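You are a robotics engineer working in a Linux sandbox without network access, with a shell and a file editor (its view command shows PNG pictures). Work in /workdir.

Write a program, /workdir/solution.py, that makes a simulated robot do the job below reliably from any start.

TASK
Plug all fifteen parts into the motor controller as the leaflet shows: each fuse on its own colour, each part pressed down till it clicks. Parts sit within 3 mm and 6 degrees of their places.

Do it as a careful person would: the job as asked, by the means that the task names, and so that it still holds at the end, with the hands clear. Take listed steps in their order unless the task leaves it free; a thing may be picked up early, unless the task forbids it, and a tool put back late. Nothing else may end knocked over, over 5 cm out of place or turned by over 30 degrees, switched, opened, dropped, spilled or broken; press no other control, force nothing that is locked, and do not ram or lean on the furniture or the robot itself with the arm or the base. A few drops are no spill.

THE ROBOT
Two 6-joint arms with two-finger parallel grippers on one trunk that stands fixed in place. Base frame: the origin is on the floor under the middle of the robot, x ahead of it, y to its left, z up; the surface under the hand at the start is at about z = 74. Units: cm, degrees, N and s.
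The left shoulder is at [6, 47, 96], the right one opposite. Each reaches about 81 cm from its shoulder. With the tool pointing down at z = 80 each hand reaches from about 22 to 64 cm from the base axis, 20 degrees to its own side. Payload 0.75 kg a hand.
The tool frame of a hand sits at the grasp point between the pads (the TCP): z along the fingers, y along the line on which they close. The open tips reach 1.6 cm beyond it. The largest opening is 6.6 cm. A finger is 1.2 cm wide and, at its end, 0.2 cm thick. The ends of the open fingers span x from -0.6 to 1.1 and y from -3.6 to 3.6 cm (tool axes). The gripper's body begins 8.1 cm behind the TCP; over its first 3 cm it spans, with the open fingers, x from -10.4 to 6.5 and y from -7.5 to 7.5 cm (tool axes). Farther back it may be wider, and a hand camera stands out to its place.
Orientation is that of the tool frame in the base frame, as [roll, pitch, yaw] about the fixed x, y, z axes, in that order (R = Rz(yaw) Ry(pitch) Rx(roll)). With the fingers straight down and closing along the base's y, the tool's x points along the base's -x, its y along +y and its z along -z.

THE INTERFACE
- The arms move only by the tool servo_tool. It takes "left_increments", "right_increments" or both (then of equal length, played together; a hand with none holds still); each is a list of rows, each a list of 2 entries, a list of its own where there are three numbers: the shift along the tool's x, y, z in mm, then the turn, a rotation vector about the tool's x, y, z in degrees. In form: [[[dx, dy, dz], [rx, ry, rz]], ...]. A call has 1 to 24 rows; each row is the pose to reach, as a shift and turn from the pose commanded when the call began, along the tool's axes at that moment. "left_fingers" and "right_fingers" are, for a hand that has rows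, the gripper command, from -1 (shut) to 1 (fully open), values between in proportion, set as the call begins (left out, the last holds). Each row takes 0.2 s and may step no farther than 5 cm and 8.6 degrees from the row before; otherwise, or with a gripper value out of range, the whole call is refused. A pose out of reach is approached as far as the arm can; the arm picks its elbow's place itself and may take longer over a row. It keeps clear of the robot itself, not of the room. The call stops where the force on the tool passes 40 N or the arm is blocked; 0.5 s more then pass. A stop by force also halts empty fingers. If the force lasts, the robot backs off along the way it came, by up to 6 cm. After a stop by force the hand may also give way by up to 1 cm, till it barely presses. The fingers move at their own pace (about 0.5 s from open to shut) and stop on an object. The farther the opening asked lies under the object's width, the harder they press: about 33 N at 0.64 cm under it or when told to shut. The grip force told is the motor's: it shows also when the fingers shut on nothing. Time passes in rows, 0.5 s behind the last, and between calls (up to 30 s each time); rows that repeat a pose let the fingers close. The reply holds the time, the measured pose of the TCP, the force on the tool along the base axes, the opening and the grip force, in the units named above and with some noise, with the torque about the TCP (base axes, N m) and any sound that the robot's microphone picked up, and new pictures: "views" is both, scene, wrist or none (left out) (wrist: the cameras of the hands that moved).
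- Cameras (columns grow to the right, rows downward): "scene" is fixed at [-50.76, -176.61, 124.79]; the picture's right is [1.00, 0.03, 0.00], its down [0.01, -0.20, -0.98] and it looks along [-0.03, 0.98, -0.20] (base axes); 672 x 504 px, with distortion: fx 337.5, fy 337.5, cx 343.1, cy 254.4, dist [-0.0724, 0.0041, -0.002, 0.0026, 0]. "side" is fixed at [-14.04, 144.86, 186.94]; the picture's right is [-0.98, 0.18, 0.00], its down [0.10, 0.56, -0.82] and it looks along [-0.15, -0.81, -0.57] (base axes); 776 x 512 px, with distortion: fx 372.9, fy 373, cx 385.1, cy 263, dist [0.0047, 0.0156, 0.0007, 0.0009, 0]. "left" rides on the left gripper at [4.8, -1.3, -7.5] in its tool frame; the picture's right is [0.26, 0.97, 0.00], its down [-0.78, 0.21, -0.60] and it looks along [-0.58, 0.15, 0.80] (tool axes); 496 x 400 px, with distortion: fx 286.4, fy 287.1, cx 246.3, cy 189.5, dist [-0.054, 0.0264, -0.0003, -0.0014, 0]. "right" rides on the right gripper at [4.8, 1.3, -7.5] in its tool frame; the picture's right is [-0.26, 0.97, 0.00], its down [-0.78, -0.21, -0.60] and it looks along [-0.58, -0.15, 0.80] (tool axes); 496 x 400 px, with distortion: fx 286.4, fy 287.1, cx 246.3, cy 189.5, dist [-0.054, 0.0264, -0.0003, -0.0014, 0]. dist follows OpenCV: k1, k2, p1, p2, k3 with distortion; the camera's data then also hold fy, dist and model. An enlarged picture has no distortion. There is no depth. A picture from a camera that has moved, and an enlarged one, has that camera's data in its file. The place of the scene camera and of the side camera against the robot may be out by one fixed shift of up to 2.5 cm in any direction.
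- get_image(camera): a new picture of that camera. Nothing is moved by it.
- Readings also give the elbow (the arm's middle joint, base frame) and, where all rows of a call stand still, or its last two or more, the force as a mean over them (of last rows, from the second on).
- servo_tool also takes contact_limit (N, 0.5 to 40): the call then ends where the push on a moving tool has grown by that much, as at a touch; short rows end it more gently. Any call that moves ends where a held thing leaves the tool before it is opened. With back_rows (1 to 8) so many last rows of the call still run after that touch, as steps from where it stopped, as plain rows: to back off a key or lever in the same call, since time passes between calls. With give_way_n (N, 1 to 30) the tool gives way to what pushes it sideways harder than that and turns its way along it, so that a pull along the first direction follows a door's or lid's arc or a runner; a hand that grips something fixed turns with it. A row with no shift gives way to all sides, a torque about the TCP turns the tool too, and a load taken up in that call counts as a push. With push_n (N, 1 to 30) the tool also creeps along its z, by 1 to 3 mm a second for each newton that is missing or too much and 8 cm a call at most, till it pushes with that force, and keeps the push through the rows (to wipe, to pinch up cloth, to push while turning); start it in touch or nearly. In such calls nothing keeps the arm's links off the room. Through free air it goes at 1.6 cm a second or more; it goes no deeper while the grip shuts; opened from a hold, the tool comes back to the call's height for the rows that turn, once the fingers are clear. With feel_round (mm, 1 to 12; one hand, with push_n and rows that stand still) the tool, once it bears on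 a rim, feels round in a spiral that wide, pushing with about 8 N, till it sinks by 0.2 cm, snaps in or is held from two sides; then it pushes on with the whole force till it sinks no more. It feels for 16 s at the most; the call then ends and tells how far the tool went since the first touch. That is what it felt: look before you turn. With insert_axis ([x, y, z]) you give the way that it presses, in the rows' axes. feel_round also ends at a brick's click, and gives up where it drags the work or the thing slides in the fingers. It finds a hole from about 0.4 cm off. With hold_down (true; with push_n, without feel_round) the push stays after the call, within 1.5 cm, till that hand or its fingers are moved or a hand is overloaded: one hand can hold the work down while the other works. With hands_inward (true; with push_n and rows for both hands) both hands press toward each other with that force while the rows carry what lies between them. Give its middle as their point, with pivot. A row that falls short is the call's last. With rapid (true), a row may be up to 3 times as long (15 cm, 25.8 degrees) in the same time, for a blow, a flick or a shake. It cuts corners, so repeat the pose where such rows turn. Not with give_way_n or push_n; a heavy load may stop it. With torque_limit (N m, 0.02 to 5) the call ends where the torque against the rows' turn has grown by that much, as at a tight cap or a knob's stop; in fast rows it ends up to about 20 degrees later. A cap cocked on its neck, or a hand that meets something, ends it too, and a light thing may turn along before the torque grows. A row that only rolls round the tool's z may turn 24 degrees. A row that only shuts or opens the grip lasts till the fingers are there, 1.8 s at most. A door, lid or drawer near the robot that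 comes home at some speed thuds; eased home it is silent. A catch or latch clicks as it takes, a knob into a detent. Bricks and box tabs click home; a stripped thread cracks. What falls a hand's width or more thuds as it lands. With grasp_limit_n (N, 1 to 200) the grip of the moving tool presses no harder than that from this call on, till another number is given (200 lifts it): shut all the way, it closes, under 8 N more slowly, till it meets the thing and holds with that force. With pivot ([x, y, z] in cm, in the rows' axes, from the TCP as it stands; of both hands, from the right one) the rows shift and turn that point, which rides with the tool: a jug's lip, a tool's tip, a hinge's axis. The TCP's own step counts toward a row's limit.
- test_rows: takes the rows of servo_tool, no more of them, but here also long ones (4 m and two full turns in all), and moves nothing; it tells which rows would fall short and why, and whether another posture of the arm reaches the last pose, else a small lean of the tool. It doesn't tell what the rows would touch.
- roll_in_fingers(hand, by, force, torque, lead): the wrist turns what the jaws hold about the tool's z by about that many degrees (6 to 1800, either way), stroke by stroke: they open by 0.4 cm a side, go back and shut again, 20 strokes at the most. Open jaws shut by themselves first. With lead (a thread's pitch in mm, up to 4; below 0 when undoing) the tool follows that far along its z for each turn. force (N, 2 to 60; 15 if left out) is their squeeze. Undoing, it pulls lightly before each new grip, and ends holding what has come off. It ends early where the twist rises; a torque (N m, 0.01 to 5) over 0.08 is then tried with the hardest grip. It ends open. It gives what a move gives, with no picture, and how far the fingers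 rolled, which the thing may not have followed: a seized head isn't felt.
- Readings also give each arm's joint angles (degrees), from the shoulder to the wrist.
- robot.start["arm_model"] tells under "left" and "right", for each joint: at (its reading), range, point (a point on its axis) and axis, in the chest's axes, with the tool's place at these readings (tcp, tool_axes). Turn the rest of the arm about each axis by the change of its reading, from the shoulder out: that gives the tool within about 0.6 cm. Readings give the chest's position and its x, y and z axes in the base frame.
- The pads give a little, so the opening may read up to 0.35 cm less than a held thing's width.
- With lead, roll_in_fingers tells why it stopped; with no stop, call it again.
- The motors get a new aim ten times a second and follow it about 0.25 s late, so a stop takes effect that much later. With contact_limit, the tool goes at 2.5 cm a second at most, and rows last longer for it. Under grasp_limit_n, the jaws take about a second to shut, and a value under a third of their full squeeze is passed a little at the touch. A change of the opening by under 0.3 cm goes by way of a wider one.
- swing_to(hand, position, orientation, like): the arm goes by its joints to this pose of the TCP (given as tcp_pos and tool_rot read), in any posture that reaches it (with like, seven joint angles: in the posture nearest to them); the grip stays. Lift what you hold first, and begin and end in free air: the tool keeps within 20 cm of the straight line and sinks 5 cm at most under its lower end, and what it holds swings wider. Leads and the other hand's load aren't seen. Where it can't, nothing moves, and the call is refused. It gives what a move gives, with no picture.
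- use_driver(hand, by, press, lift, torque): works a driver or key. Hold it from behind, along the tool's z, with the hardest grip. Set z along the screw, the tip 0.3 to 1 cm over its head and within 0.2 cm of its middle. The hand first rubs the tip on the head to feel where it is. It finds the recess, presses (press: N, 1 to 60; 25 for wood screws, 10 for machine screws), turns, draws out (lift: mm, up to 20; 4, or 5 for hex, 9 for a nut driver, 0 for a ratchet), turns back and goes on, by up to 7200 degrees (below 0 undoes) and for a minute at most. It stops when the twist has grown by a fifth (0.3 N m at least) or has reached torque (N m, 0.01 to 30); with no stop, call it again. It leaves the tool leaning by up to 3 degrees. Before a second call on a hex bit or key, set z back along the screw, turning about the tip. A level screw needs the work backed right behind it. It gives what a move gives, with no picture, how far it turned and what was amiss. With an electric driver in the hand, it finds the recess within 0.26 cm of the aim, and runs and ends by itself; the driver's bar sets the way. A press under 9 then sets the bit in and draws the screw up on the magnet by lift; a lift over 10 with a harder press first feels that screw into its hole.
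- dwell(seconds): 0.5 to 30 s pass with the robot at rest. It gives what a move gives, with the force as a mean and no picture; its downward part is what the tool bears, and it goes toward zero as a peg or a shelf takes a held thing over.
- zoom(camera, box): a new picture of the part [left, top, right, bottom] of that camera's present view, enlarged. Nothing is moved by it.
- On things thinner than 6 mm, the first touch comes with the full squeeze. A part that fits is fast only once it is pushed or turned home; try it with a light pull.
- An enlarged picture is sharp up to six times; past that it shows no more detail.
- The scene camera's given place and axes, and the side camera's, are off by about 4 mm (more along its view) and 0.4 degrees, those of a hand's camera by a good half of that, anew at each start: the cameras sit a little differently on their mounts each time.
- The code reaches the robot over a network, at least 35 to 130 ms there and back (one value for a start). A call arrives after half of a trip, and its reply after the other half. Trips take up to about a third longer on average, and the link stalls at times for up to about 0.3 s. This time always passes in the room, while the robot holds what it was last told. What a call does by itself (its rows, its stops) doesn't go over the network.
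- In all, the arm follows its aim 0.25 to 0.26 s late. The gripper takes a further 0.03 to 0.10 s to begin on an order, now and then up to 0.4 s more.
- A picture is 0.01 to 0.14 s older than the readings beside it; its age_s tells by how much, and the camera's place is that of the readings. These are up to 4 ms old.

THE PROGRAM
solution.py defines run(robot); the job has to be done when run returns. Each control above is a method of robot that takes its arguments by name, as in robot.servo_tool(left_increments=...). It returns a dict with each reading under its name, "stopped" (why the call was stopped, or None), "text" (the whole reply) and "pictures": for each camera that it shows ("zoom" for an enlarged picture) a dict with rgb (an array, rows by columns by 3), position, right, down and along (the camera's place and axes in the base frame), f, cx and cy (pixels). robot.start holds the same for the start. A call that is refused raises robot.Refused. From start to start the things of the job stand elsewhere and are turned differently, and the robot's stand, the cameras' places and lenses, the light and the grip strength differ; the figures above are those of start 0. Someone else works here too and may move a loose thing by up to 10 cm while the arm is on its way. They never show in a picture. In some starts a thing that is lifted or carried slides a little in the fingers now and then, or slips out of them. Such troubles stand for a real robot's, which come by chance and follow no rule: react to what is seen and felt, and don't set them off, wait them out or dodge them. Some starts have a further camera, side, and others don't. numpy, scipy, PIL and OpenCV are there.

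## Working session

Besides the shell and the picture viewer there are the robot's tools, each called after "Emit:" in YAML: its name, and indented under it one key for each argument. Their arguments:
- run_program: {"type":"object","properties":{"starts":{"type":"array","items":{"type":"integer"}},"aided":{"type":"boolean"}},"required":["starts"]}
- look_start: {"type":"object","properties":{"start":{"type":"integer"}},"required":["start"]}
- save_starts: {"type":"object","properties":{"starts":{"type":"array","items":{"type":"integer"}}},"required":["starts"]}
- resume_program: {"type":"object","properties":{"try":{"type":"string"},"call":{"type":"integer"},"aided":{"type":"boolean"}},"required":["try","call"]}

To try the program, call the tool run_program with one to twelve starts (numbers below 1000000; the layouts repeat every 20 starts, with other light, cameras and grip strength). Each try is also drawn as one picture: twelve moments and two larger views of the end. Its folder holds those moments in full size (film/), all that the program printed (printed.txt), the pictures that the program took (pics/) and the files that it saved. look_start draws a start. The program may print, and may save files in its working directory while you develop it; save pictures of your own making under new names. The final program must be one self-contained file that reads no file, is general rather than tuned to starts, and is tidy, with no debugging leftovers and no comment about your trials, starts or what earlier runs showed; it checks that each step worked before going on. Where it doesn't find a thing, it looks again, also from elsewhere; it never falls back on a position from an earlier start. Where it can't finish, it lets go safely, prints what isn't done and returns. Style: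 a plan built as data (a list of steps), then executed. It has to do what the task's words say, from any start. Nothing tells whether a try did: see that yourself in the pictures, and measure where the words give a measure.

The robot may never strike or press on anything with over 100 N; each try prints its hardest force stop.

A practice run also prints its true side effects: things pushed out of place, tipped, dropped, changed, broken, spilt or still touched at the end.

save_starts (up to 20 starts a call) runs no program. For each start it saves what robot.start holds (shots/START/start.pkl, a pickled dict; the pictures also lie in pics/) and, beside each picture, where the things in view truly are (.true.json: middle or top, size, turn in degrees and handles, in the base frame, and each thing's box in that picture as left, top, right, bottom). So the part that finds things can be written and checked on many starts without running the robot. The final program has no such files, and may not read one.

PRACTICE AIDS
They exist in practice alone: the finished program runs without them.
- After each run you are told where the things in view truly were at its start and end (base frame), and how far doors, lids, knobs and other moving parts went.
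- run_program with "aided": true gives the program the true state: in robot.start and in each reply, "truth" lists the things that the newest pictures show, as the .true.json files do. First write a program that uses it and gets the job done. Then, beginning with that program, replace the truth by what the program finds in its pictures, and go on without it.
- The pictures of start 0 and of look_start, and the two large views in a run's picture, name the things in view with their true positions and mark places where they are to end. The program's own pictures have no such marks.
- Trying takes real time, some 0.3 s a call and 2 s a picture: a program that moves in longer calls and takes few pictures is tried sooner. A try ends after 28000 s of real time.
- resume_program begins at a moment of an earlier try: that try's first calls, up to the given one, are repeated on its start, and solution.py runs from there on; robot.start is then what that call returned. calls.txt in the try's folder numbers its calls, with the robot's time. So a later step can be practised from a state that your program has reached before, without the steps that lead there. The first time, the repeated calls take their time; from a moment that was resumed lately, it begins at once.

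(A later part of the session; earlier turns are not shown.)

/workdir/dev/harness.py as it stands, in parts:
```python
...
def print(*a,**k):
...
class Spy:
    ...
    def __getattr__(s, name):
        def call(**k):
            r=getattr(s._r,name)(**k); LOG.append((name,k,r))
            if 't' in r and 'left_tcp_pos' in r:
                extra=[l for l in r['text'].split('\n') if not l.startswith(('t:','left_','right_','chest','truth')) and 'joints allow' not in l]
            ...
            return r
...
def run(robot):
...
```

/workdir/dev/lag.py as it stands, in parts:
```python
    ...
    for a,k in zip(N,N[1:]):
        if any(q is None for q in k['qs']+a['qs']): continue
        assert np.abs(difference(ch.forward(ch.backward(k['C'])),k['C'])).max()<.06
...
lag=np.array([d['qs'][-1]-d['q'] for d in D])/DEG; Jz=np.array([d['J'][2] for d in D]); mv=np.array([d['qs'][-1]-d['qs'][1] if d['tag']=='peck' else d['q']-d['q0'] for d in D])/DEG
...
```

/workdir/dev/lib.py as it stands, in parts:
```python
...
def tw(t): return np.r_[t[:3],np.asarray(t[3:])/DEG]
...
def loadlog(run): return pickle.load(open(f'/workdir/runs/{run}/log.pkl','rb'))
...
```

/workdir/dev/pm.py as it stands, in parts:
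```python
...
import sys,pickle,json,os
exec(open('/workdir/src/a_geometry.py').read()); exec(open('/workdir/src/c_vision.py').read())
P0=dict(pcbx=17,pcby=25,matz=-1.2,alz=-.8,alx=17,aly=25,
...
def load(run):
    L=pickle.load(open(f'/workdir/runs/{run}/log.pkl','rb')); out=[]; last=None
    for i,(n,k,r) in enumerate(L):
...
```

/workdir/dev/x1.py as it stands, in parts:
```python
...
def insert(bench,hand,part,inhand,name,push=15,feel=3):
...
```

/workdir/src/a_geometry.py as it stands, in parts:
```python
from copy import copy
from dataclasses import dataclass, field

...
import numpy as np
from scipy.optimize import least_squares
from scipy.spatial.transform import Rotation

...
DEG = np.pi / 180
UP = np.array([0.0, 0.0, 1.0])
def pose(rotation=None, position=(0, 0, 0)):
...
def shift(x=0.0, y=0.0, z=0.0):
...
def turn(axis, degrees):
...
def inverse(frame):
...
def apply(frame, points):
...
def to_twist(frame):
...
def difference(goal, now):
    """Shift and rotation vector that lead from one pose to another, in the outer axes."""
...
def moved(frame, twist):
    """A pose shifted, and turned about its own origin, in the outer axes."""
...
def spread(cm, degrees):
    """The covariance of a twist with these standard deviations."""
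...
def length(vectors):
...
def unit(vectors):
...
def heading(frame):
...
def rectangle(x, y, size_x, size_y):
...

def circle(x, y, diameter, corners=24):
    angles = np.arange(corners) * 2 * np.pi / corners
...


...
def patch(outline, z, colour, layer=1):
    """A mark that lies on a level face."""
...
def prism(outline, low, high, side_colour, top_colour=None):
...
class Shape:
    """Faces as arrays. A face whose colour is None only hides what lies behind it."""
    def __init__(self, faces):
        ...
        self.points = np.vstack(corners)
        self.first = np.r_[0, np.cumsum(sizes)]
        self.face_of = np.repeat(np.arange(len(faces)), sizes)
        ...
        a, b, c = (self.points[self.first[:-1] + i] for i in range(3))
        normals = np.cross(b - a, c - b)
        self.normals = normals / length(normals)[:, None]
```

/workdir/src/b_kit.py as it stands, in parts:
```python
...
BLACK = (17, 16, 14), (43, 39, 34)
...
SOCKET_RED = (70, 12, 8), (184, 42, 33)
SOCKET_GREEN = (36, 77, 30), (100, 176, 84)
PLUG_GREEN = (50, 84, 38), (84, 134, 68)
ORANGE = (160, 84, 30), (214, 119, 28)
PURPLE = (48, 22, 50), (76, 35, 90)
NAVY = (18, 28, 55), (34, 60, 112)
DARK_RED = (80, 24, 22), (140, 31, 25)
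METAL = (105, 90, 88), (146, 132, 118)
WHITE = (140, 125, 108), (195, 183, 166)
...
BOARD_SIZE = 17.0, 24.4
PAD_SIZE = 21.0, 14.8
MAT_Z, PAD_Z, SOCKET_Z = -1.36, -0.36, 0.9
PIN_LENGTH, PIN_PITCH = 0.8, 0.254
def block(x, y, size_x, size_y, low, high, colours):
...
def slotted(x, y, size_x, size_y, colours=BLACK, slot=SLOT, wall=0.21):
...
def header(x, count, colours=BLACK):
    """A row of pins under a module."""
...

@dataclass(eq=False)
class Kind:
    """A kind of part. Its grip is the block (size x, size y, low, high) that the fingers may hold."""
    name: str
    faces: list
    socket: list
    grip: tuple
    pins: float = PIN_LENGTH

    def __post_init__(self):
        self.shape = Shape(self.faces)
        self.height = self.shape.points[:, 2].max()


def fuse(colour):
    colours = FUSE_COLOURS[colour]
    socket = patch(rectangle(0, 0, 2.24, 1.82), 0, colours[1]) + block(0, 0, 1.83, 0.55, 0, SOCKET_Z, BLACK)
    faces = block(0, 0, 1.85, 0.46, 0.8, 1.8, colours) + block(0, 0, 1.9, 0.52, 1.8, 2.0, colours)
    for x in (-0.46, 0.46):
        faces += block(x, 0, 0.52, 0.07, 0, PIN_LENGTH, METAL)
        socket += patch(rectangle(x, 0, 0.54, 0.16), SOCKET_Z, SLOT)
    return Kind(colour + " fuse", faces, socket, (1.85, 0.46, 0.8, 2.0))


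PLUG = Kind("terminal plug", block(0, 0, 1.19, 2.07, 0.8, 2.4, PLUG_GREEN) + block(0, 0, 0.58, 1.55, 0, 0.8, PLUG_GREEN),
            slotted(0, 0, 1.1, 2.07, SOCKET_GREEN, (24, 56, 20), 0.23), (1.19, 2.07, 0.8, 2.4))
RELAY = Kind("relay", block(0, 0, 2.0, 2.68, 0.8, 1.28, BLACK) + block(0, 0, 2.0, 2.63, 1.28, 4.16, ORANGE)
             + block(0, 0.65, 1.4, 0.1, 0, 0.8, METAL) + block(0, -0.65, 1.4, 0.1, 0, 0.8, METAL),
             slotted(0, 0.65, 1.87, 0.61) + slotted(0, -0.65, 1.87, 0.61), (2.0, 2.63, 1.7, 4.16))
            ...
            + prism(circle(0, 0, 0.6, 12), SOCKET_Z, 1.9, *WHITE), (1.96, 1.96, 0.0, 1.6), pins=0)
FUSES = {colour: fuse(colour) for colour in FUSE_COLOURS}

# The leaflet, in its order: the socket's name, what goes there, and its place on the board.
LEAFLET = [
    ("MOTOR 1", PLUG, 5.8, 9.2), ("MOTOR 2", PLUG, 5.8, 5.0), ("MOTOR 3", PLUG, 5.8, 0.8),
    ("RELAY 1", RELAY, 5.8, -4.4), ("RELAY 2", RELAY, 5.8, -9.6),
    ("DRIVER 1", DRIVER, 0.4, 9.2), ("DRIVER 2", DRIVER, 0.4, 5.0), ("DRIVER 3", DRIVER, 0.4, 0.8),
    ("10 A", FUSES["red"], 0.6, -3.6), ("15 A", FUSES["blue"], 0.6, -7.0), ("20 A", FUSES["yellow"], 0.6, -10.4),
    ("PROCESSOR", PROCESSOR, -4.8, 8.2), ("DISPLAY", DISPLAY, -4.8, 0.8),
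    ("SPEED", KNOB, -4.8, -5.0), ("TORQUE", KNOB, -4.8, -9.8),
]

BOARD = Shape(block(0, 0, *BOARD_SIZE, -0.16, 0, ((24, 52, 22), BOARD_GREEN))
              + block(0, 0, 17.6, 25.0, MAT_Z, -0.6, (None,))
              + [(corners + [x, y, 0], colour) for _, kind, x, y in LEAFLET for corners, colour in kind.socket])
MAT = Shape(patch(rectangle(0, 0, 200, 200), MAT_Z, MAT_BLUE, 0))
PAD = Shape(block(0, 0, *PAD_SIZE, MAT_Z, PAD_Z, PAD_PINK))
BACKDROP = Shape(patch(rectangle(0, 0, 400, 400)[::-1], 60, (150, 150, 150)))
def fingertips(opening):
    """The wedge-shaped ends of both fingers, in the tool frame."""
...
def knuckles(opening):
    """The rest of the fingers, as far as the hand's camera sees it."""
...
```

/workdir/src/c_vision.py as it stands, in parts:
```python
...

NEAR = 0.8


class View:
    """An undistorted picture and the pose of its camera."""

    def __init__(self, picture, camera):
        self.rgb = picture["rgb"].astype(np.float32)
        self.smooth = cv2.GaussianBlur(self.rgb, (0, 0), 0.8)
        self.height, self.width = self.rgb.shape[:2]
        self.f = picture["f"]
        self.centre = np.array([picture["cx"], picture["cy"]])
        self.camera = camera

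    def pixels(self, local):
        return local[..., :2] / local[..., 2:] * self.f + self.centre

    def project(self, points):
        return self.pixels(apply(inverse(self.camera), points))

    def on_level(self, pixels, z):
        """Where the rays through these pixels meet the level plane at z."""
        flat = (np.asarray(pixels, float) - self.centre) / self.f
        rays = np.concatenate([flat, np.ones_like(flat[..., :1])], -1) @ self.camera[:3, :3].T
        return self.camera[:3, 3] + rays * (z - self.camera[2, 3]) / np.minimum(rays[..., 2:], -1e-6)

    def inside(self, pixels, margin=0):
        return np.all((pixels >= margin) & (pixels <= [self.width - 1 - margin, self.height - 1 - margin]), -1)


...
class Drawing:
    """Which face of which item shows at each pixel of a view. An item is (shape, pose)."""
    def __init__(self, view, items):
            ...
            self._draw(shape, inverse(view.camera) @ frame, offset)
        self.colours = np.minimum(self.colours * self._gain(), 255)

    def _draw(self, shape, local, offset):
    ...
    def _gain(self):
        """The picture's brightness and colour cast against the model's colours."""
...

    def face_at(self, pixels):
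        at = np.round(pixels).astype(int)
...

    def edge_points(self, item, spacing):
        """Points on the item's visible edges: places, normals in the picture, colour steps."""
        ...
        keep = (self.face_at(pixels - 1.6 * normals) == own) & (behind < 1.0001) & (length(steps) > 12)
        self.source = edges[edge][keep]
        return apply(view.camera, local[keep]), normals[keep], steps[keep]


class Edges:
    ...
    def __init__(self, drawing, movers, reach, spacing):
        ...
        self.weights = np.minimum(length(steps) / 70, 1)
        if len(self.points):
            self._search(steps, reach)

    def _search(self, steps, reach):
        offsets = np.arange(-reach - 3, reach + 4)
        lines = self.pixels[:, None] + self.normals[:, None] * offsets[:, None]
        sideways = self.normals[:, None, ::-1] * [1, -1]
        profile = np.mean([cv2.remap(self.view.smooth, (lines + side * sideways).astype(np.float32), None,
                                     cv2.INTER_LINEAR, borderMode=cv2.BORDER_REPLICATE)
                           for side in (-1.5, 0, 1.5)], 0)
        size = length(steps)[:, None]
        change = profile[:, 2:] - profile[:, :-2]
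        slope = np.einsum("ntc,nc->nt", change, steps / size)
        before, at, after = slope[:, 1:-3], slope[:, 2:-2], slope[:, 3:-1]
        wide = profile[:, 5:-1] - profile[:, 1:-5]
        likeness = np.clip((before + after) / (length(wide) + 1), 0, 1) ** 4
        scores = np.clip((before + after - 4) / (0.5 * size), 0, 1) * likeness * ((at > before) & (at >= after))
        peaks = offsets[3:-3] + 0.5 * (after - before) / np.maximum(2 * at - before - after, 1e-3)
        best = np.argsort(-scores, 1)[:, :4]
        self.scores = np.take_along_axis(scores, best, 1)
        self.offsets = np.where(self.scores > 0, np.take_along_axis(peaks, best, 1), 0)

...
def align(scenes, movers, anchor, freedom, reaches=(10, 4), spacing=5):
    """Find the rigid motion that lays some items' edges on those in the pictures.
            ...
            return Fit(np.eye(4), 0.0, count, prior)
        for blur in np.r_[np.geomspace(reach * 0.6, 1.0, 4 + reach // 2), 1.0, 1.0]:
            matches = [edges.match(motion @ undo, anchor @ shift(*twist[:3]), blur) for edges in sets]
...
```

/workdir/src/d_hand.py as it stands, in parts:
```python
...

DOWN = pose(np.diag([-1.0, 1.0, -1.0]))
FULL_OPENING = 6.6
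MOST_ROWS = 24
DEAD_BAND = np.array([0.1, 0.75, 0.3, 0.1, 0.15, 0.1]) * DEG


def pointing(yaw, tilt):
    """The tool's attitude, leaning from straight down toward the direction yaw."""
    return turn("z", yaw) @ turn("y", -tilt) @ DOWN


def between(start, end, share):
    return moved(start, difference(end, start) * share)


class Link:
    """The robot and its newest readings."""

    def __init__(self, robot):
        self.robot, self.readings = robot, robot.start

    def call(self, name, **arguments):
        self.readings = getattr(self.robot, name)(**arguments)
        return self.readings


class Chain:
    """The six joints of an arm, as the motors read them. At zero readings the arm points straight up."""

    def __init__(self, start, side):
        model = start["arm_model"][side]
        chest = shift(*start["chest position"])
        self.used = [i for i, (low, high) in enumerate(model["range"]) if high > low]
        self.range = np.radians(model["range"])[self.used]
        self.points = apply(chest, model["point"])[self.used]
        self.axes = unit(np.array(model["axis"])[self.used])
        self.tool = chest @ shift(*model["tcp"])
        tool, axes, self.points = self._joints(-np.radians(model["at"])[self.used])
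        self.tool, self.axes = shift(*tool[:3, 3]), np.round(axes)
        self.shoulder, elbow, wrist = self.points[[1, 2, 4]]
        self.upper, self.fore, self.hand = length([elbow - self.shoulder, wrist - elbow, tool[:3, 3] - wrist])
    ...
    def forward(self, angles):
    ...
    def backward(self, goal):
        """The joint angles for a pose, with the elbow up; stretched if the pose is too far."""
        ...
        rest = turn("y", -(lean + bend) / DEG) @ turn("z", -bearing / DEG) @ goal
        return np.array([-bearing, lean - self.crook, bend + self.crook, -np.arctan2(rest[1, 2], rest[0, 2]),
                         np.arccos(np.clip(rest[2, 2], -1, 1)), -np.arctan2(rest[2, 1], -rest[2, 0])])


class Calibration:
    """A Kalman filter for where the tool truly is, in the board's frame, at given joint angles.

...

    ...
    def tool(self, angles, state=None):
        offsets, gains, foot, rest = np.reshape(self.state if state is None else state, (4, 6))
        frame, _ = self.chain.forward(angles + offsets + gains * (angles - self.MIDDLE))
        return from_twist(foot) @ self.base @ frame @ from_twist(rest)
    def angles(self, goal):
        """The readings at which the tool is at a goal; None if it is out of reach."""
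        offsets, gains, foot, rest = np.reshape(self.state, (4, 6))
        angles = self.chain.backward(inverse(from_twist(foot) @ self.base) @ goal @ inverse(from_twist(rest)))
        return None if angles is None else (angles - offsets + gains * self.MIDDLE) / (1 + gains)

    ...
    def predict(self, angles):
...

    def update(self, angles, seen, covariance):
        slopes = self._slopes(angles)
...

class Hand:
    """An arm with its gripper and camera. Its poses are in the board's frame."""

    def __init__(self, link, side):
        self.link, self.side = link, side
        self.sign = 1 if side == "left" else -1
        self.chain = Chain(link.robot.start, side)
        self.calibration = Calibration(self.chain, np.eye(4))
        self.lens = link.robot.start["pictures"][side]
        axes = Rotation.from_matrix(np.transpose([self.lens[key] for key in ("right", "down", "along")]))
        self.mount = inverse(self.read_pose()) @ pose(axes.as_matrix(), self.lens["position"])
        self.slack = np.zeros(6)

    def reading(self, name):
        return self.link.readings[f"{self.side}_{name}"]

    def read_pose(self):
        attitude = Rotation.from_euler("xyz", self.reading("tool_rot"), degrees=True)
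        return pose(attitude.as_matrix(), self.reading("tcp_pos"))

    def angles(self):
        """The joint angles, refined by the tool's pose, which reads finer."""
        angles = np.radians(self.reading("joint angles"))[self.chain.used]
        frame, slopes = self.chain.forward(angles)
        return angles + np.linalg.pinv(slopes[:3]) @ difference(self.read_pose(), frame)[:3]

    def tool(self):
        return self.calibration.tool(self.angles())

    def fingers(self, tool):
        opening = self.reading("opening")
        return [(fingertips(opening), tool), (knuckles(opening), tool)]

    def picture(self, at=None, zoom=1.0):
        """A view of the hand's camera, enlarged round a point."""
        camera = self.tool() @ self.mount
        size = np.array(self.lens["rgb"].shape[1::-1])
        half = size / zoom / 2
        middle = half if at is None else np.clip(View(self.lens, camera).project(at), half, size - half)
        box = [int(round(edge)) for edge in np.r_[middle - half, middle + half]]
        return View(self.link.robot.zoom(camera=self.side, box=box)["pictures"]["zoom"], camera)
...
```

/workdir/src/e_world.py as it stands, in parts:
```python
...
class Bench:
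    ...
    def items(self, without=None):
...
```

View /tmp/m.png

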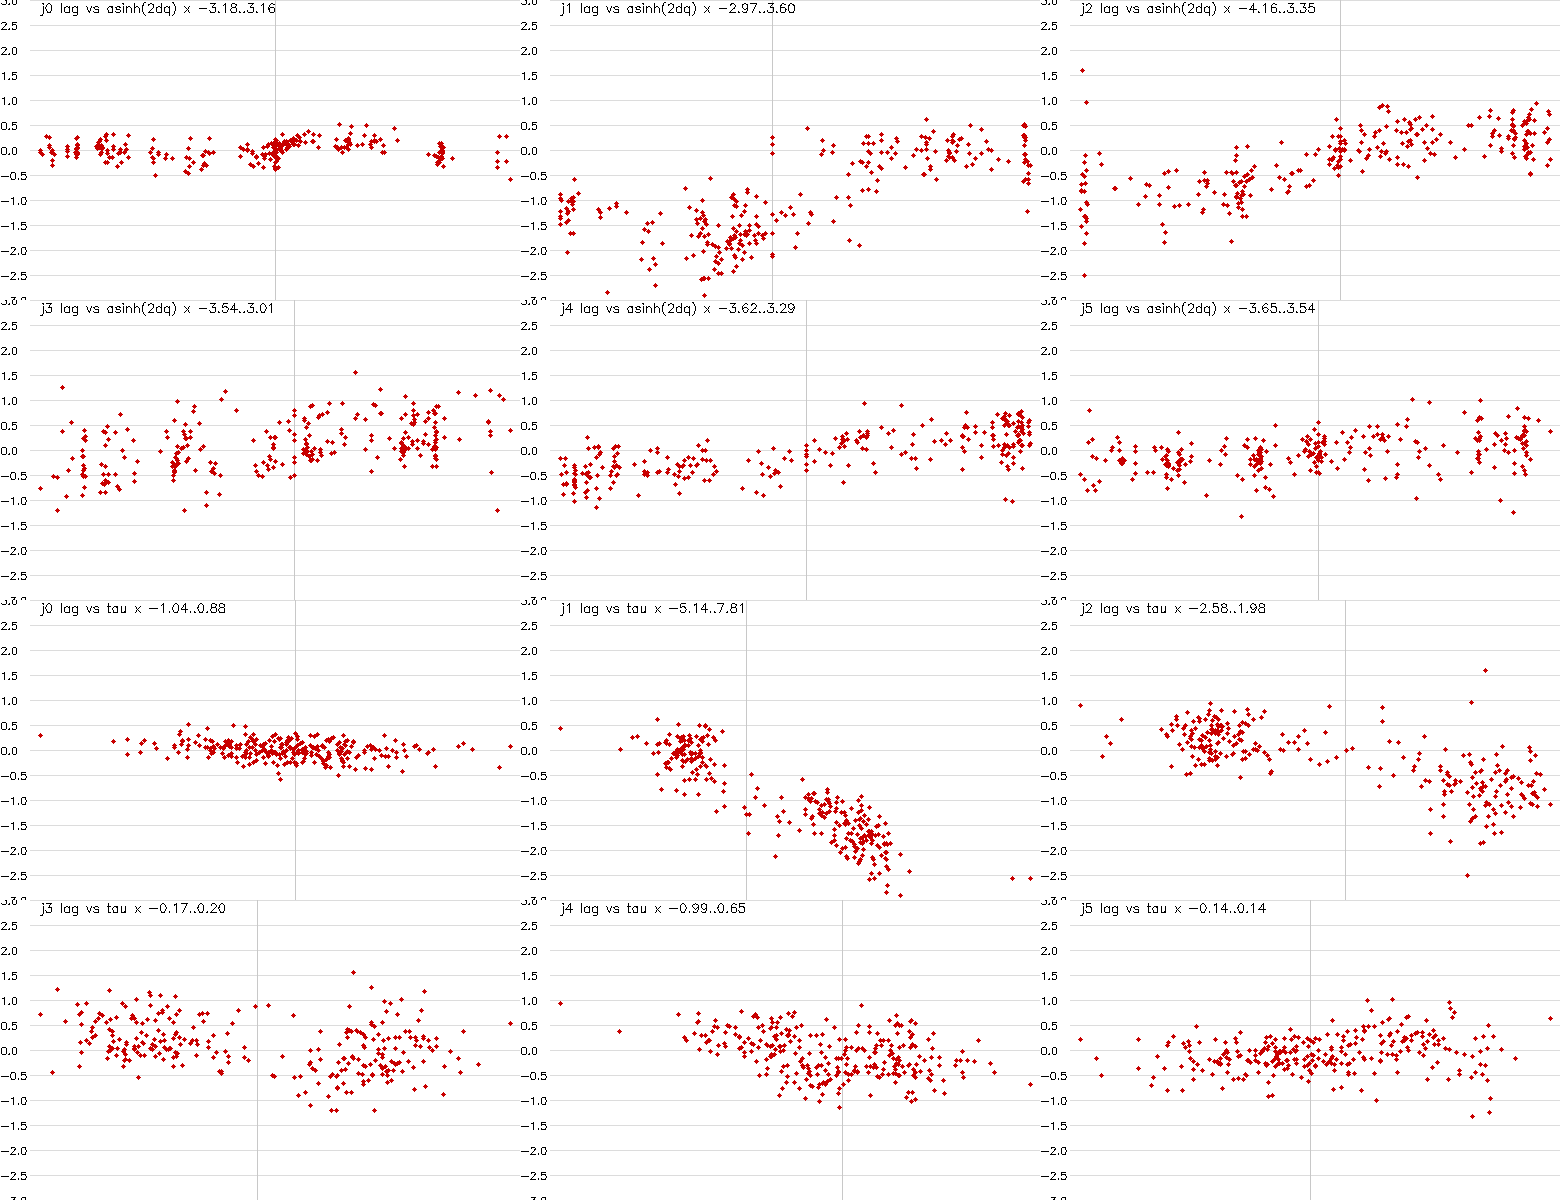

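```bash
cd /workdir && cat > /tmp/a.py <<'E'
exec(open('/workdir/dev/lib.py').read())
np.set_printoptions(precision=3)
for n in (5,6,7,8):
    L,N=loadlog(f'012_start{n}'); side=N[0]['side']; ch=Chain(L[0][2],side)
    print(ch.shoulder,ch.upper,ch.fore,ch.hand,ch.crook/DEG,ch.tool[:3,3],ch.points[[2,4]].ravel())
    e=np.array([difference(ch.forward(ch.backward(k['C'])),k['C']) for k in N]); print(np.median(np.abs(e),0),np.abs(e).max(0))
    e=np.array([tw(difference(ch.forward(np.radians(L[k['call']][2][side+'_joint angles'])[ch.used]),k['tool'])) for k in N]); print(e.mean(0),e.std(0))
print(L[0][2]['arm_model']['left'], L[0][2]['chest position'])
E
python3 /tmp/a.py
```

```text
[  6.   -47.    96.02] 30.58552925813121 30.000983315738846 19.967426810782676 11.22006425048494 [ 11.95  -47.003 175.989] [ 11.951 -47.001 126.021  11.958 -46.998 156.022]
[ 0.005 76.976  0.002  0.     0.     0.   ] [ 0.069 99.846  0.023  0.     0.     1.047]
[ 0.001 -0.008  0.021 -0.036  0.038  0.039] [0.026 0.031 0.038 0.054 0.049 0.053]
[ 5.99 47.01 96.  ] 30.585633882592667 30.003541459311485 19.973129597243645 11.213456236863898 [ 11.939  47.016 175.978] [ 11.938  47.008 126.002  11.942  47.011 156.005]
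[0.004 0.005 0.003 0.    0.    0.   ] [0.005 0.006 0.004 0.    0.    0.   ]
[-0.017  0.012 -0.008  0.034  0.045 -0.04 ] [0.023 0.029 0.037 0.047 0.051 0.051]
[  5.99 -47.    96.01] 30.58719012920278 29.999338325907267 19.982315207359004 11.21916903895326 [ 11.935 -46.999 175.994] [ 11.941 -47.004 126.013  11.939 -47.003 156.012]
[ 0.003 72.564  0.004  0.     0.     0.   ] [  1.222 100.984   0.338   0.      0.      1.047]
[-0.009 -0.004  0.006 -0.037  0.044  0.036] [0.025 0.03  0.037 0.052 0.045 0.051]
[ 6.   46.99 95.98] 30.58624527463284 29.998418291169358 19.96731256416761 11.22931852601151 [ 11.957  46.986 175.946] [ 11.956  46.986 125.981  11.962  46.995 155.979]
[0.003 0.002 0.003 0.    0.    0.   ] [0.006 0.005 0.004 0.    0.    0.   ]
[-0.01  -0.013 -0.019  0.028  0.032 -0.05 ] [0.025 0.03  0.036 0.053 0.05  0.052]
{'at': [-38.43, 1.79, 0.0, 89.25, -0.02, 90.52, -38.32], 'range': [[-175.0, 175.0], [-104.0, 70.0], [0.0, 0.0], [2.0, 178.0], [-175.0, 175.0], [-105.0, 126.0], [-175.0, 175.0]], 'point': [[6.0, 47.0, -4.8], [6.0, 47.0, 0.0], [6.0, 47.0, 0.0], [11.4, 51.28, 29.8], [27.06, 63.71, 29.44], [34.89, 69.93, 29.25], [34.67, 69.75, 18.78]], 'axis': [[0.0, 0.0, -1.0], [-0.6216, 0.7834, 0.0], [0.0, 0.0, 0.0], [-0.6216, 0.7834, 0.0], [-0.7832, -0.6215, 0.0182], [-0.6216, 0.7834, 0.0003], [0.0215, 0.0167, 0.9996]], 'slides': [False, False, False, False, False, False, False], 'tcp': [34.47, 69.59, 9.29], 'tool_axes': [[-0.9998, -0.0026, 0.0207], [-0.0029, 0.9999, -0.0166], [-0.0207, -0.0167, -0.9996]]} [0.0, -0.01, 95.98]
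```

```bash
cd /workdir && python3 - <<'E'
s=open('src/d_hand.py').read()
a=s.index('        return np.array([-bearing, lean'); b=s.index('class Calibration:')
s=s[:a]+'''        return self.axes.sum(1) * [bearing, lean - self.crook, bend + self.crook, np.arctan2(rest[1, 2], rest[0, 2]),
                                   np.arccos(np.clip(rest[2, 2], -1, 1)), np.arctan2(rest[2, 1], -rest[2, 0])]


'''+s[b:]
open('src/d_hand.py','w').write(s)
E
python3 /tmp/a.py | head -6; python3 dev/lag.py
```

```text
[  6.   -47.    96.02] 30.58552925813121 30.000983315738846 19.967426810782676 11.22006425048494 [ 11.95  -47.003 175.989] [ 11.951 -47.001 126.021  11.958 -46.998 156.022]
[0.006 0.005 0.003 0.    0.    0.   ] [0.067 0.072 0.024 0.    0.    0.   ]
[ 0.001 -0.008  0.021 -0.036  0.038  0.039] [0.026 0.031 0.038 0.054 0.049 0.053]
[ 5.99 47.01 96.  ] 30.585633882592667 30.003541459311485 19.973129597243645 11.213456236863898 [ 11.939  47.016 175.978] [ 11.938  47.008 126.002  11.942  47.011 156.005]
[0.004 0.005 0.003 0.    0.    0.   ] [0.005 0.006 0.004 0.    0.    0.   ]
[-0.017  0.012 -0.008  0.034  0.045 -0.04 ] [0.023 0.029 0.037 0.047 0.051 0.051]
down 5 [1.72 1.44 3.97] [1.98 1.73 0.82] [ 0.02 -0.45 -0.08 -0.25 -0.25  0.16]
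down 6 [ 2.1  -1.53  4.65] [1.37 1.04 0.62] [-0.   -0.33 -0.02 -0.13 -0.29  0.04]
down 7 [1.36 1.38 4.3 ] [1.38 1.16 0.77] [ 1.11  1.53 -3.73  0.03  1.66  0.4 ]
down 8 [ 1.79 -0.82  4.24] [2.77 2.82 1.08] [-0.   -0.39 -0.08 -0.21 -0.18  0.11]
small 5 [-1.73 -1.78  3.28] [4.59 5.23 1.17] [ 0.01 -0.5  -0.25 -0.21 -0.2   0.17]
small 6 [-1.15  0.8   3.49] [5.91 4.51 1.16] [-0.02 -0.37 -0.21 -0.14 -0.27 -0.03]
small 7 [1.14 1.56 3.35] [5.7  5.81 1.55] [ 1.1   1.38 -3.86  0.11  1.73  0.29]
small 8 [0.08 0.21 3.43] [7.32 6.22 1.64] [ 0.   -0.6  -0.1  -0.16 -0.19  0.09]
peck 5 [1.01 1.42 3.49] [2.64 2.86 1.42] [ 0.02 -0.43 -0.29 -0.28 -0.16  0.26]
peck 6 [ 2.65 -2.09  4.56] [1.03 0.82 0.71] [-0.04 -0.29 -0.1  -0.14 -0.28 -0.01]
peck 7 [2.52 2.86 3.91] [3.58 3.91 1.44] [ 1.09  1.51 -3.93  0.06  1.74  0.31]
peck 8 [ 3.85 -3.12  3.67] [4.47 4.54 1.67] [ 0.01 -0.6   0.08 -0.19 -0.23  0.15]
up 5 [ 1.91  1.75 -7.43] [1.03 1.42 0.67] [ 0.03 -2.05 -0.9   0.02  0.18 -0.05]
up 6 [-0.16  0.24 -7.39] [1.64 0.87 0.63] [-0.04 -1.98 -0.96  0.13  0.11 -0.27]
up 7 [ 1.35  1.   -7.35] [1.39 1.46 0.77] [ 1.08  0.02 -4.76  0.12  2.25  0.12]
up 8 [-0.09  0.33 -7.65] [1.05 1.17 0.74] [-0.   -2.14 -0.95  0.08  0.24 -0.17]
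side 5 [ 3.57  3.21 -2.75] [11.32 10.52  1.94] [-0.01 -1.48 -0.43 -0.09 -0.07  0.06]
side 6 [ 4.89 -2.19 -2.51] [13.14 10.9   2.15] [ 0.01 -1.44 -0.47 -0.04 -0.11 -0.08]
side 7 [-0.38  0.03 -2.81] [11.83 12.22  2.29] [ 1.14  1.06 -4.99  0.03  2.31  0.28]
side 8 [ 2.52 -1.33 -2.88] [12.08 10.1   2.68] [ 0.03 -1.59 -0.46 -0.05  0.02  0.03]
far 5 [-0.21 -0.38 -2.15] [10.74 10.63  3.01] [ 0.02 -1.28 -0.42 -0.09 -0.03  0.09]
far 6 [-2.7   2.14 -0.93] [12.18  9.26  2.8 ] [-0.01 -0.86 -0.6  -0.02  0.   -0.07]
far 7 [ 1.24  0.19 -2.19] [11.86 12.4   2.72] [ 1.09  0.86 -4.36  0.15  2.08  0.16]
far 8 [ 0.78  1.01 -2.11] [14.71 11.28  2.17] [ 0.01 -1.19 -0.61  0.01  0.16 -0.15]
```

```bash
cd /workdir && sed -i "s/if any(q is None for q in k\['qs'\]+a\['qs'\]): continue/if any(q is None for q in k['qs']+a['qs']) or (n==7 and k['call']>66): continue/" dev/lag.py && python3 dev/lag.py >/dev/null && cat > dev/lag2.py <<'E'
exec(open('/workdir/dev/lib.py').read())
D=[d for d in pickle.load(open('/tmp/lag.pkl','rb')) if d['tag']!='far']
np.set_printoptions(precision=3)
def pred(p,d,j):
    z=d['J'][2,j]/100; c=p[0]*z+p[3]; b=p[1]+p[2]*abs(z); q=d['q0'][j]/DEG
    for qc in d['qs'][1:,j]/DEG: q=np.clip(q,qc-c-b,qc-c+b)
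    return q
P=[];E=[]
for j in range(6):
    r=least_squares(lambda p:np.r_[[pred(p,d,j)-d['q'][j]/DEG for d in D],p*[.01,.01,.1,100]],[[0,2,1,1,1,0][j],.2,0,0],loss='soft_l1',f_scale=.2); print(j,r.x,r.fun[:-4].std()); E.append(r.fun[:-4])
E=np.array(E).T*DEG; X=np.array([d['J'][:3]@e for d,e in zip(D,E)])*10; tag=np.array([d['tag'] for d in D]); nn=np.array([d['n'] for d in D]); el=np.array([d['q'][2] for d in D])/DEG
for t in dict.fromkeys(tag): print(t,X[tag==t].std(0),[X[(tag==t)&(nn==n)].mean(0).round(1) for n in (5,6,7,8)])
for a,b in ((0,30),(30,50),(50,80),(80,150)): s=(el>a)&(el<b); print(a,s.sum(),X[s].std(0),X[s&(tag=='peck')].std(0))
E
python3 dev/lag2.py
```

```text
0 [0.    0.147 0.    0.   ] 0.06933328795524084
1 [2.132 0.231 1.163 0.   ] 0.19290360183461971
2 [ 1.374 -0.158  1.846 -0.   ] 0.3369047723287672
3 [ 2.208  0.207 -0.343  0.001] 0.20241235196490792
4 [0.764 0.212 0.025 0.   ] 0.2170382804010306
5 [ 0.112  0.199  0.001 -0.   ] 0.24944883944180904
down [0.792 0.677 1.668] [array([0.4, 0.3, 0.5]), array([-0.1, -0.1, -0.1]), array([0.2, 0.5, 0.2]), array([0.1, 0. , 0.5])]
small [0.675 0.604 1.306] [array([-0.1, -0.1, -0.3]), array([ 0. , -0. , -0.1]), array([-0.1,  0.3,  0.1]), array([-0.3,  0.1, -0.1])]
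peck [0.944 0.905 1.809] [array([0.7, 0.5, 1. ]), array([ 0.2, -0.4, -0. ]), array([0.5, 0.6, 0.2]), array([-0.4, -0. ,  1.2])]
up [0.635 0.524 1.804] [array([-0.2, -0.2, -1. ]), array([-0.1, -0.1, -0.8]), array([-0.1, -0.5,  0.9]), array([-0. ,  0.1,  0.7])]
side [0.742 0.948 1.275] [array([-0.1,  0.2,  0. ]), array([-0.1, -0.2, -0.2]), array([-0.5,  0. , -0.5]), array([-0.4,  0.1, -0. ])]
0 6 [1.228 1.227 5.008] [0. 0. 0.]
30 58 [0.844 0.785 2.34 ] [0.937 1.121 4.012]
50 176 [0.758 0.752 1.323] [0.892 0.828 1.226]
80 171 [0.716 0.663 0.971] [0.863 0.804 0.858]
```

```bash
cd /workdir && ls runs/009_start1/pics | head -14 | tr '\n' ' '; ls runs/009_start1/pics | wc -l; du -sh runs/009_start1/* runs; df -h /workdir | tail -1; head -c 700 runs/009_start1/calls.txt; python3 - <<'E'
exec(open('/workdir/dev/lib.py').read())
L,N=loadlog('009_start1'); z=[i for i,(n,k,r) in enumerate(L) if n=='zoom']; print(z,len(z)); r=L[z[3]][2]; print({k:v for k,v in r.items() if k not in('pictures','truth','text')},{k:v for k,v in r['pictures']['zoom'].items() if k!='rgb'})
for n in (2,3):
  L,N=loadlog(f'009_start{n}')
  for n,k,r in L:
    if r.get('stopped'): print(repr(r['stopped']),[l for l in r['text'].split('\n') if not l.startswith(('t:','left','right_','chest','truth'))])
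E
```

```text
000_left.json 000_left.png 000_right.json 000_right.png 000_scene.json 000_scene.png 000_side.json 000_side.png 005_zoom.json 005_zoom.png 007_zoom.json 007_zoom.png 010_zoom.json 010_zoom.png 68
4.0K	runs/009_start1/calls.txt
3.2M	runs/009_start1/film
1.3M	runs/009_start1/film.png
21M	runs/009_start1/log.pkl
12K	runs/009_start1/out.txt
11M	runs/009_start1/pics
4.0K	runs/009_start1/printed.txt
48K	runs/009_start1/solution.py
477M	runs
/dev/vda        252G  2.0G   80G   3% /
1 2.6 s servo_tool
2 5.6 s servo_tool
3 7.6 s servo_tool
4 7.7 s zoom
5 9.3 s servo_tool
6 9.3 s zoom
7 11.1 s servo_tool
8 11.2 s zoom
9 13.0 s servo_tool
10 13.1 s zoom
11 14.4 s servo_tool
12 16.3 s servo_tool
13 16.4 s zoom
14 18.3 s servo_tool
15 18.4 s zoom
16 20.2 s servo_tool
17 20.2 s zoom
18 22.1 s servo_tool
19 22.1 s zoom
20 23.4 s servo_tool
21 25.8 s servo_tool
22 26.8 s servo_tool
23 26.9 s zoom
24 27.9 s servo_tool
25 28.0 s zoom
26 28.8 s servo_tool
27 29.6 s servo_tool
28 30.4 s servo_tool
29 31.2 s servo_tool
30 32.0 s servo_tool
31 33.2 s servo_tool
32 33.3 s zoom
33 34.5 s servo_tool
34 35.7 s servo_tool
35 35.8 s zoom
36 36.1 s zoom
37 38.2 s servo_tool
38 41.5 s servo_[4, 6, 8, 10, 13, 15, 17, 19, 23, 25, 32, 35, 36, 39, 41, 46, 50, 55, 59, 64, 66, 73, 76, 77, 80, 82, 87, 89, 91, 95] 30
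{'stopped': None, '0.96 times; it has an f, cx and cy of its own': ''} {'position': array([42.55, 18.52, 93.96]), 'right': array([-0.14,  0.99,  0.04]), 'down': array([0.67, 0.06, 0.74]), 'along': array([ 0.73,  0.13, -0.67]), 'f': 275.2, 'cx': 245.3, 'cy': 186.7, 'age_s': 0.035}
'stopped in row 4 (right hand): the force on the tool passed its limit at 40 N (the readings are from after the stop); the commanded pose is now the measured one' ["right joints allow a turn about the tool's z of: [120.0, -220.0]", 'stops so far: 1, the hardest at 40 N', 'stopped in row 4 (right hand): the force on the tool passed its limit at 40 N (the readings are from after the stop); the commanded pose is now the measured one']
'stopped in row 5 (right hand): the force on the tool passed its limit at 40 N (the readings are from after the stop); the commanded pose is now the measured one' ["right joints allow a turn about the tool's z of: [120.0, -230.0]", 'stops so far: 2, the hardest at 40 N', 'stopped in row 5 (right hand): the force on the tool passed its limit at 40 N (the readings are from after the stop); the commanded pose is now the measured one']
'stopped in row 2 (left hand): it sank and bears again, or is held from two sides; the commanded pose is now the measured one' ['the left tool went since the first touch: [0.04, 0.02, -0.62]', 'heard: snap', 'stopped in row 2 (left hand): it sank and bears again, or is held from two sides; the commanded pose is now the measured one']
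```

```bash
cd /workdir && mkdir -p old && cp -r src old/src1 && python3 - <<'E'
s=open('src/d_hand.py').read()
a=s.index('DOWN = pose'); b=s.index('class Chain:')
s=s[:a]+'''DOWN = pose(np.diag([-1.0, 1.0, -1.0]))
FULL_OPENING = 6.6
MOST_ROWS, ROW_SECONDS = 24, 0.2

# How the soft joints trail their aims. A joint's lever is how far the tool rises per radian.
SAG_PER_LEVER = np.array([0, 2.13, 1.37, 2.2, 0.76, 0]) * DEG / 100
DEAD_BAND = np.array([0.15, 0.23, 0, 0.19, 0.21, 0.2]) * DEG
DEAD_BAND_PER_LEVER = np.array([0, 1.16, 1.37, 0, 0, 0]) * DEG / 100
GIVE_PER_TORQUE = np.array([0.25, 0.235, 0.147, 0.59, 0.59, 1]) * DEG / 100


class Trouble(Exception):
    """A step did not work."""


def pointing(yaw, tilt):
    """The tool's attitude, leaning from straight down toward the direction yaw."""
    return turn("z", yaw) @ turn("y", -tilt) @ DOWN


def between(start, end, share):
    return moved(start, difference(end, start) * share)


def shares(start, end, cm, degrees):
    """Where to divide the way between two poses, so that no step is longer than this."""
    way = difference(end, start)
    count = int(max(length(way[:3]) / cm, length(way[3:]) / (degrees * DEG))) + 1
    return np.arange(1, count + 1) / count


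class Link:
    """The robot, its newest readings, and the count of clicks that it has heard."""

    def __init__(self, robot):
        self.robot, self.readings, self.clicks = robot, dict(robot.start), 0

    def call(self, name, **arguments):
        try:
            reply = getattr(self.robot, name)(**arguments)
        except self.robot.Refused as refusal:
            raise Trouble(f"{name} was refused: {refusal}") from refusal
        self.readings.update(reply)
        self.clicks += any(sound in str(reply.get("heard")) for sound in ("snap", "click"))
        return reply


'''+s[b:]
s=s.replace('''        frame, _ = self.chain.forward(angles + offsets + gains * (angles - self.MIDDLE))''','''        frame = self.chain.forward(angles + offsets + gains * (angles - self.MIDDLE))''')
s=s.replace('''is at a goal; None if it is out of reach."""''','''is at a goal."""''')
s=s.replace('return None if angles is None else (angles - offsets','return (angles - offsets')
s=s.replace('''    def update(self, angles, seen, covariance):''','''    def loosen(self, cm):
        """Allow for the kit having slid on the table."""
        self.covariance[12:18, 12:18] += spread((cm, cm, 0), (0, 0, 2 * cm))

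    def update(self, angles, seen, covariance):''')
s=s[:s.index('class Hand:')]+'''class Hand:
    """An arm with its gripper and camera. Its poses are in the board's frame."""

    def __init__(self, link, side):
        self.link, self.side = link, side
        self.sign = 1 if side == "left" else -1
        self.chain = Chain(link.robot.start, side)
        self.calibration = Calibration(self.chain, np.eye(4))
        self.lens = link.robot.start["pictures"][side]
        axes = Rotation.from_matrix(np.transpose([self.lens[key] for key in ("right", "down", "along")]))
        self.mount = inverse(self.read_pose()) @ pose(axes.as_matrix(), self.lens["position"])
        self.command = self.read_pose()
        self.part = self.in_hand = None

    def reading(self, name):
        return self.link.readings[f"{self.side}_{name}"]

    def read_pose(self):
        attitude = Rotation.from_euler("xyz", self.reading("tool_rot"), degrees=True)
        return pose(attitude.as_matrix(), self.reading("tcp_pos"))

    def angles(self):
        """The joint angles, refined by the tool's position, which reads finer."""
        angles = np.radians(self.reading("joint angles"))[self.chain.used]
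        miss = self.reading("tcp_pos") - self.chain.forward(angles)[:3, 3]
        return angles + np.linalg.pinv(self.chain.slopes(angles)[:3]) @ miss

    def tool(self):
        return self.calibration.tool(self.angles())

    def held(self):
        return self.tool() @ self.in_hand

    def fingers(self):
        opening, tool = self.reading("opening"), self.tool()
        return [(fingertips(opening), tool), (knuckles(opening), tool)]

    def strain(self, tool):
        """How awkward a pose is for the arm; infinite if it cannot work there."""
        _, shoulder, elbow, roll, wrist, twist = self.calibration.angles(tool) / DEG
        if shoulder > 67 or elbow < 24 or not 12 < wrist < 120 or abs(roll) > 130 or abs(twist) > 168:
            return np.inf
        return (max(shoulder - 52, 0) / 6) ** 2 + (max(50 - elbow, 0) / 12) ** 2

    def viewpoint(self, target, distance, azimuth, elevation):
        """The tool's pose at which the camera faces a point."""
        attitude = pointing(azimuth - self.sign * 14.5, 53 - elevation)
        return shift(*(target - apply(attitude @ self.mount, [0, 0, distance]))) @ attitude

    def picture(self, at=None, zoom=1.0):
        """A view of the hand's camera, enlarged round a point."""
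        camera = self.tool() @ self.mount
        size = np.array(self.lens["rgb"].shape[1::-1])
        half = size / zoom / 2
        middle = half if at is None else np.clip(View(self.lens, camera).project(at), half, size - half)
        box = [int(round(edge)) for edge in np.r_[middle - half, middle + half]]
        return View(self.link.call("zoom", camera=self.side, box=box)["pictures"]["zoom"], camera)

    def synchronise(self):
        """In free air: make the commanded pose, from which all rows count, a known one."""
        goal = shift(z=1) @ self.read_pose()
        self.link.call("swing_to", hand=self.side, position=goal[:3, 3].tolist(), orientation=self.reading("tool_rot"))
        self.command = goal

    def _aim(self, angles, sides=0.0, force=0.0):
        """The command that brings the joints to these angles from these sides, and presses down."""
        levers = self.chain.slopes(angles)[2]
        aim = (angles + levers * (SAG_PER_LEVER - force * GIVE_PER_TORQUE)
               + sides * (DEAD_BAND + np.abs(levers) * DEAD_BAND_PER_LEVER))
        return self.chain.forward(np.clip(aim, *(self.chain.range + [0.6 * DEG, -0.6 * DEG]).T))

    def _send(self, aims, opening=None):
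        rows = [between(start, end, share) for start, end in zip([self.command] + aims, aims)
                for share in shares(start, end, 4.9, 8.4)]
        options = {}
        if opening is not None:
            options[self.side + "_fingers"] = float(np.clip(2 * opening / FULL_OPENING - 1, -1, 1))
        for first in range(0, len(rows), MOST_ROWS):
            batch = rows[first:first + MOST_ROWS]
            twists = [to_twist(inverse(self.command) @ row) for row in batch]
            options[self.side + "_increments"] = [[(t[:3] * 10).tolist(), (t[3:] / DEG).tolist()] for t in twists]
            reply = self.link.call("servo_tool", **options)
            if reply["stopped"] or "out of reach" in reply["text"]:
                self.command = self.read_pose()
                raise Trouble(reply["stopped"] or f"the {self.side} hand cannot reach there")
            self.command = batch[-1]

    def move(self, *goals, speed=16.0, opening=None):
        """Go through poses on straight lines (cm/s), taking up the joints' dead bands first."""
        aims, angles = [], self.angles()
        for goal in goals:
            start, end = angles, self.calibration.angles(goal)
            first, last = self.chain.forward(start), self.chain.forward(end)
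            stages = shares(first, last, speed * ROW_SECONDS, 7)
            for share in stages:
                attitude = self.chain.forward(start + share * (end - start))[:3, :3]
                ahead = self.chain.backward(pose(attitude, between(first, last, share)[:3, 3]))
                sides = np.clip((ahead - angles) * len(stages) / (0.1 * DEG), -1, 1)
                if share == stages[0]:
                    aims.append(self._aim(angles, sides))
                aims.append(self._aim(ahead, sides))
                angles = ahead
        self._send(aims, opening)

    def carry(self, *goals, **options):
        """Move the held part through poses."""
        self.move(*(goal @ inverse(self.in_hand) for goal in goals), **options)

    def press(self, force, rows=2, opening=None):
        """Stay in place and bear down with a force (N)."""
        self._send([self._aim(self.angles(), force=force)] * rows, opening)
'''
open('src/d_hand.py','w').write(s)

s=open('src/c_vision.py').read()
s=s.replace("        self.source = edges[edge][keep]\n","")
s=s.replace('NEAR = 0.8\n','''NEAR = 0.8
SWEEP_FROM = 26
UNLIKE = 12.0


def tones(rgb):
    """Colours, scaled so that light and shade count for little."""
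    logs = np.log(np.asarray(rgb, np.float32) + 20)
    brightness = logs.mean(-1, keepdims=True)
    return (logs - brightness) / 0.13 + brightness / 0.55


def unlikeness(tones_a, tones_b):
    return np.minimum(np.sum((tones_a - tones_b) ** 2, -1), UNLIKE)
''')
s=s.replace('''    """An undistorted picture and the pose of its camera."""''','''    """An undistorted picture, the pose of its camera, and the items that were in the hands at the time."""''')
s=s.replace('''        self.camera = camera

''','''        self.camera = camera
        self.foreground = []

    def around(self, point, radius):
        """The part of the view that shows a ball; None if its middle is out of sight."""
        local = apply(inverse(self.camera), point)
        if local[2] < NEAR or not self.inside(self.pixels(local)):
            return None
        half = radius * self.f / local[2] + 12
        left, top = np.maximum(self.pixels(local) - half, 0).astype(int)
        right, bottom = (self.pixels(local) + half).astype(int)
        part = copy(self)
        part.smooth, part.centre = self.smooth[top:bottom, left:right], self.centre - [left, top]
        part.height, part.width = part.smooth.shape[:2]
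        return part

''',1)
s=s.replace('''        self.rgb = picture["rgb"].astype(np.float32)
        self.smooth = cv2.GaussianBlur(self.rgb, (0, 0), 0.8)
        self.height, self.width = self.rgb.shape[:2]
''','''        self.smooth = cv2.GaussianBlur(picture["rgb"].astype(np.float32), (0, 0), 0.8)
        self.height, self.width = self.smooth.shape[:2]
''')
s=s.replace('''        self.colours = np.minimum(self.colours * self._gain(), 255)
''','''        self.gain = self._gain()
        self.colours = np.minimum(self.colours * self.gain, 255)
''')
s=s.replace('''    def face_at(self, pixels):''','''    def misfit(self):
        """How unlike the picture each pixel is; not a number where the model gives no colour."""
        return unlikeness(tones(self.view.smooth), tones(self.colours)[self.face])

    def face_at(self, pixels):''')
s=s.replace('''        if len(self.points):
            self._search(steps, reach)

''','''        if len(self.points):
            (self._sweep if reach >= SWEEP_FROM else self._search)(steps, reach)

    def _sweep(self, steps, reach):
        """Shift all points together over the picture, and take the shift at which most of them meet edges."""
        small = cv2.GaussianBlur(self.view.smooth, (0, 0), 2.0)[::2, ::2]
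        slopes = np.concatenate(np.gradient(small, axis=(1, 0)), -1)
        half = reach // 2
        slopes = np.pad(slopes / (length(slopes)[..., None] + 6), ((half, half), (half, half), (0, 0)))
        patterns = (self.normals[:, :, None] * unit(steps)[:, None]).reshape(-1, 6) * self.weights[:, None]
        some = slice(None, None, len(patterns) // 400 + 1)
        total = sum(np.maximum(slopes[row:row + 2 * half + 1, column:column + 2 * half + 1] @ pattern, 0) ** 2
                    for (column, row), pattern in zip(np.round(self.pixels[some] / 2).astype(int),
                                                      patterns[some].astype(np.float32)))
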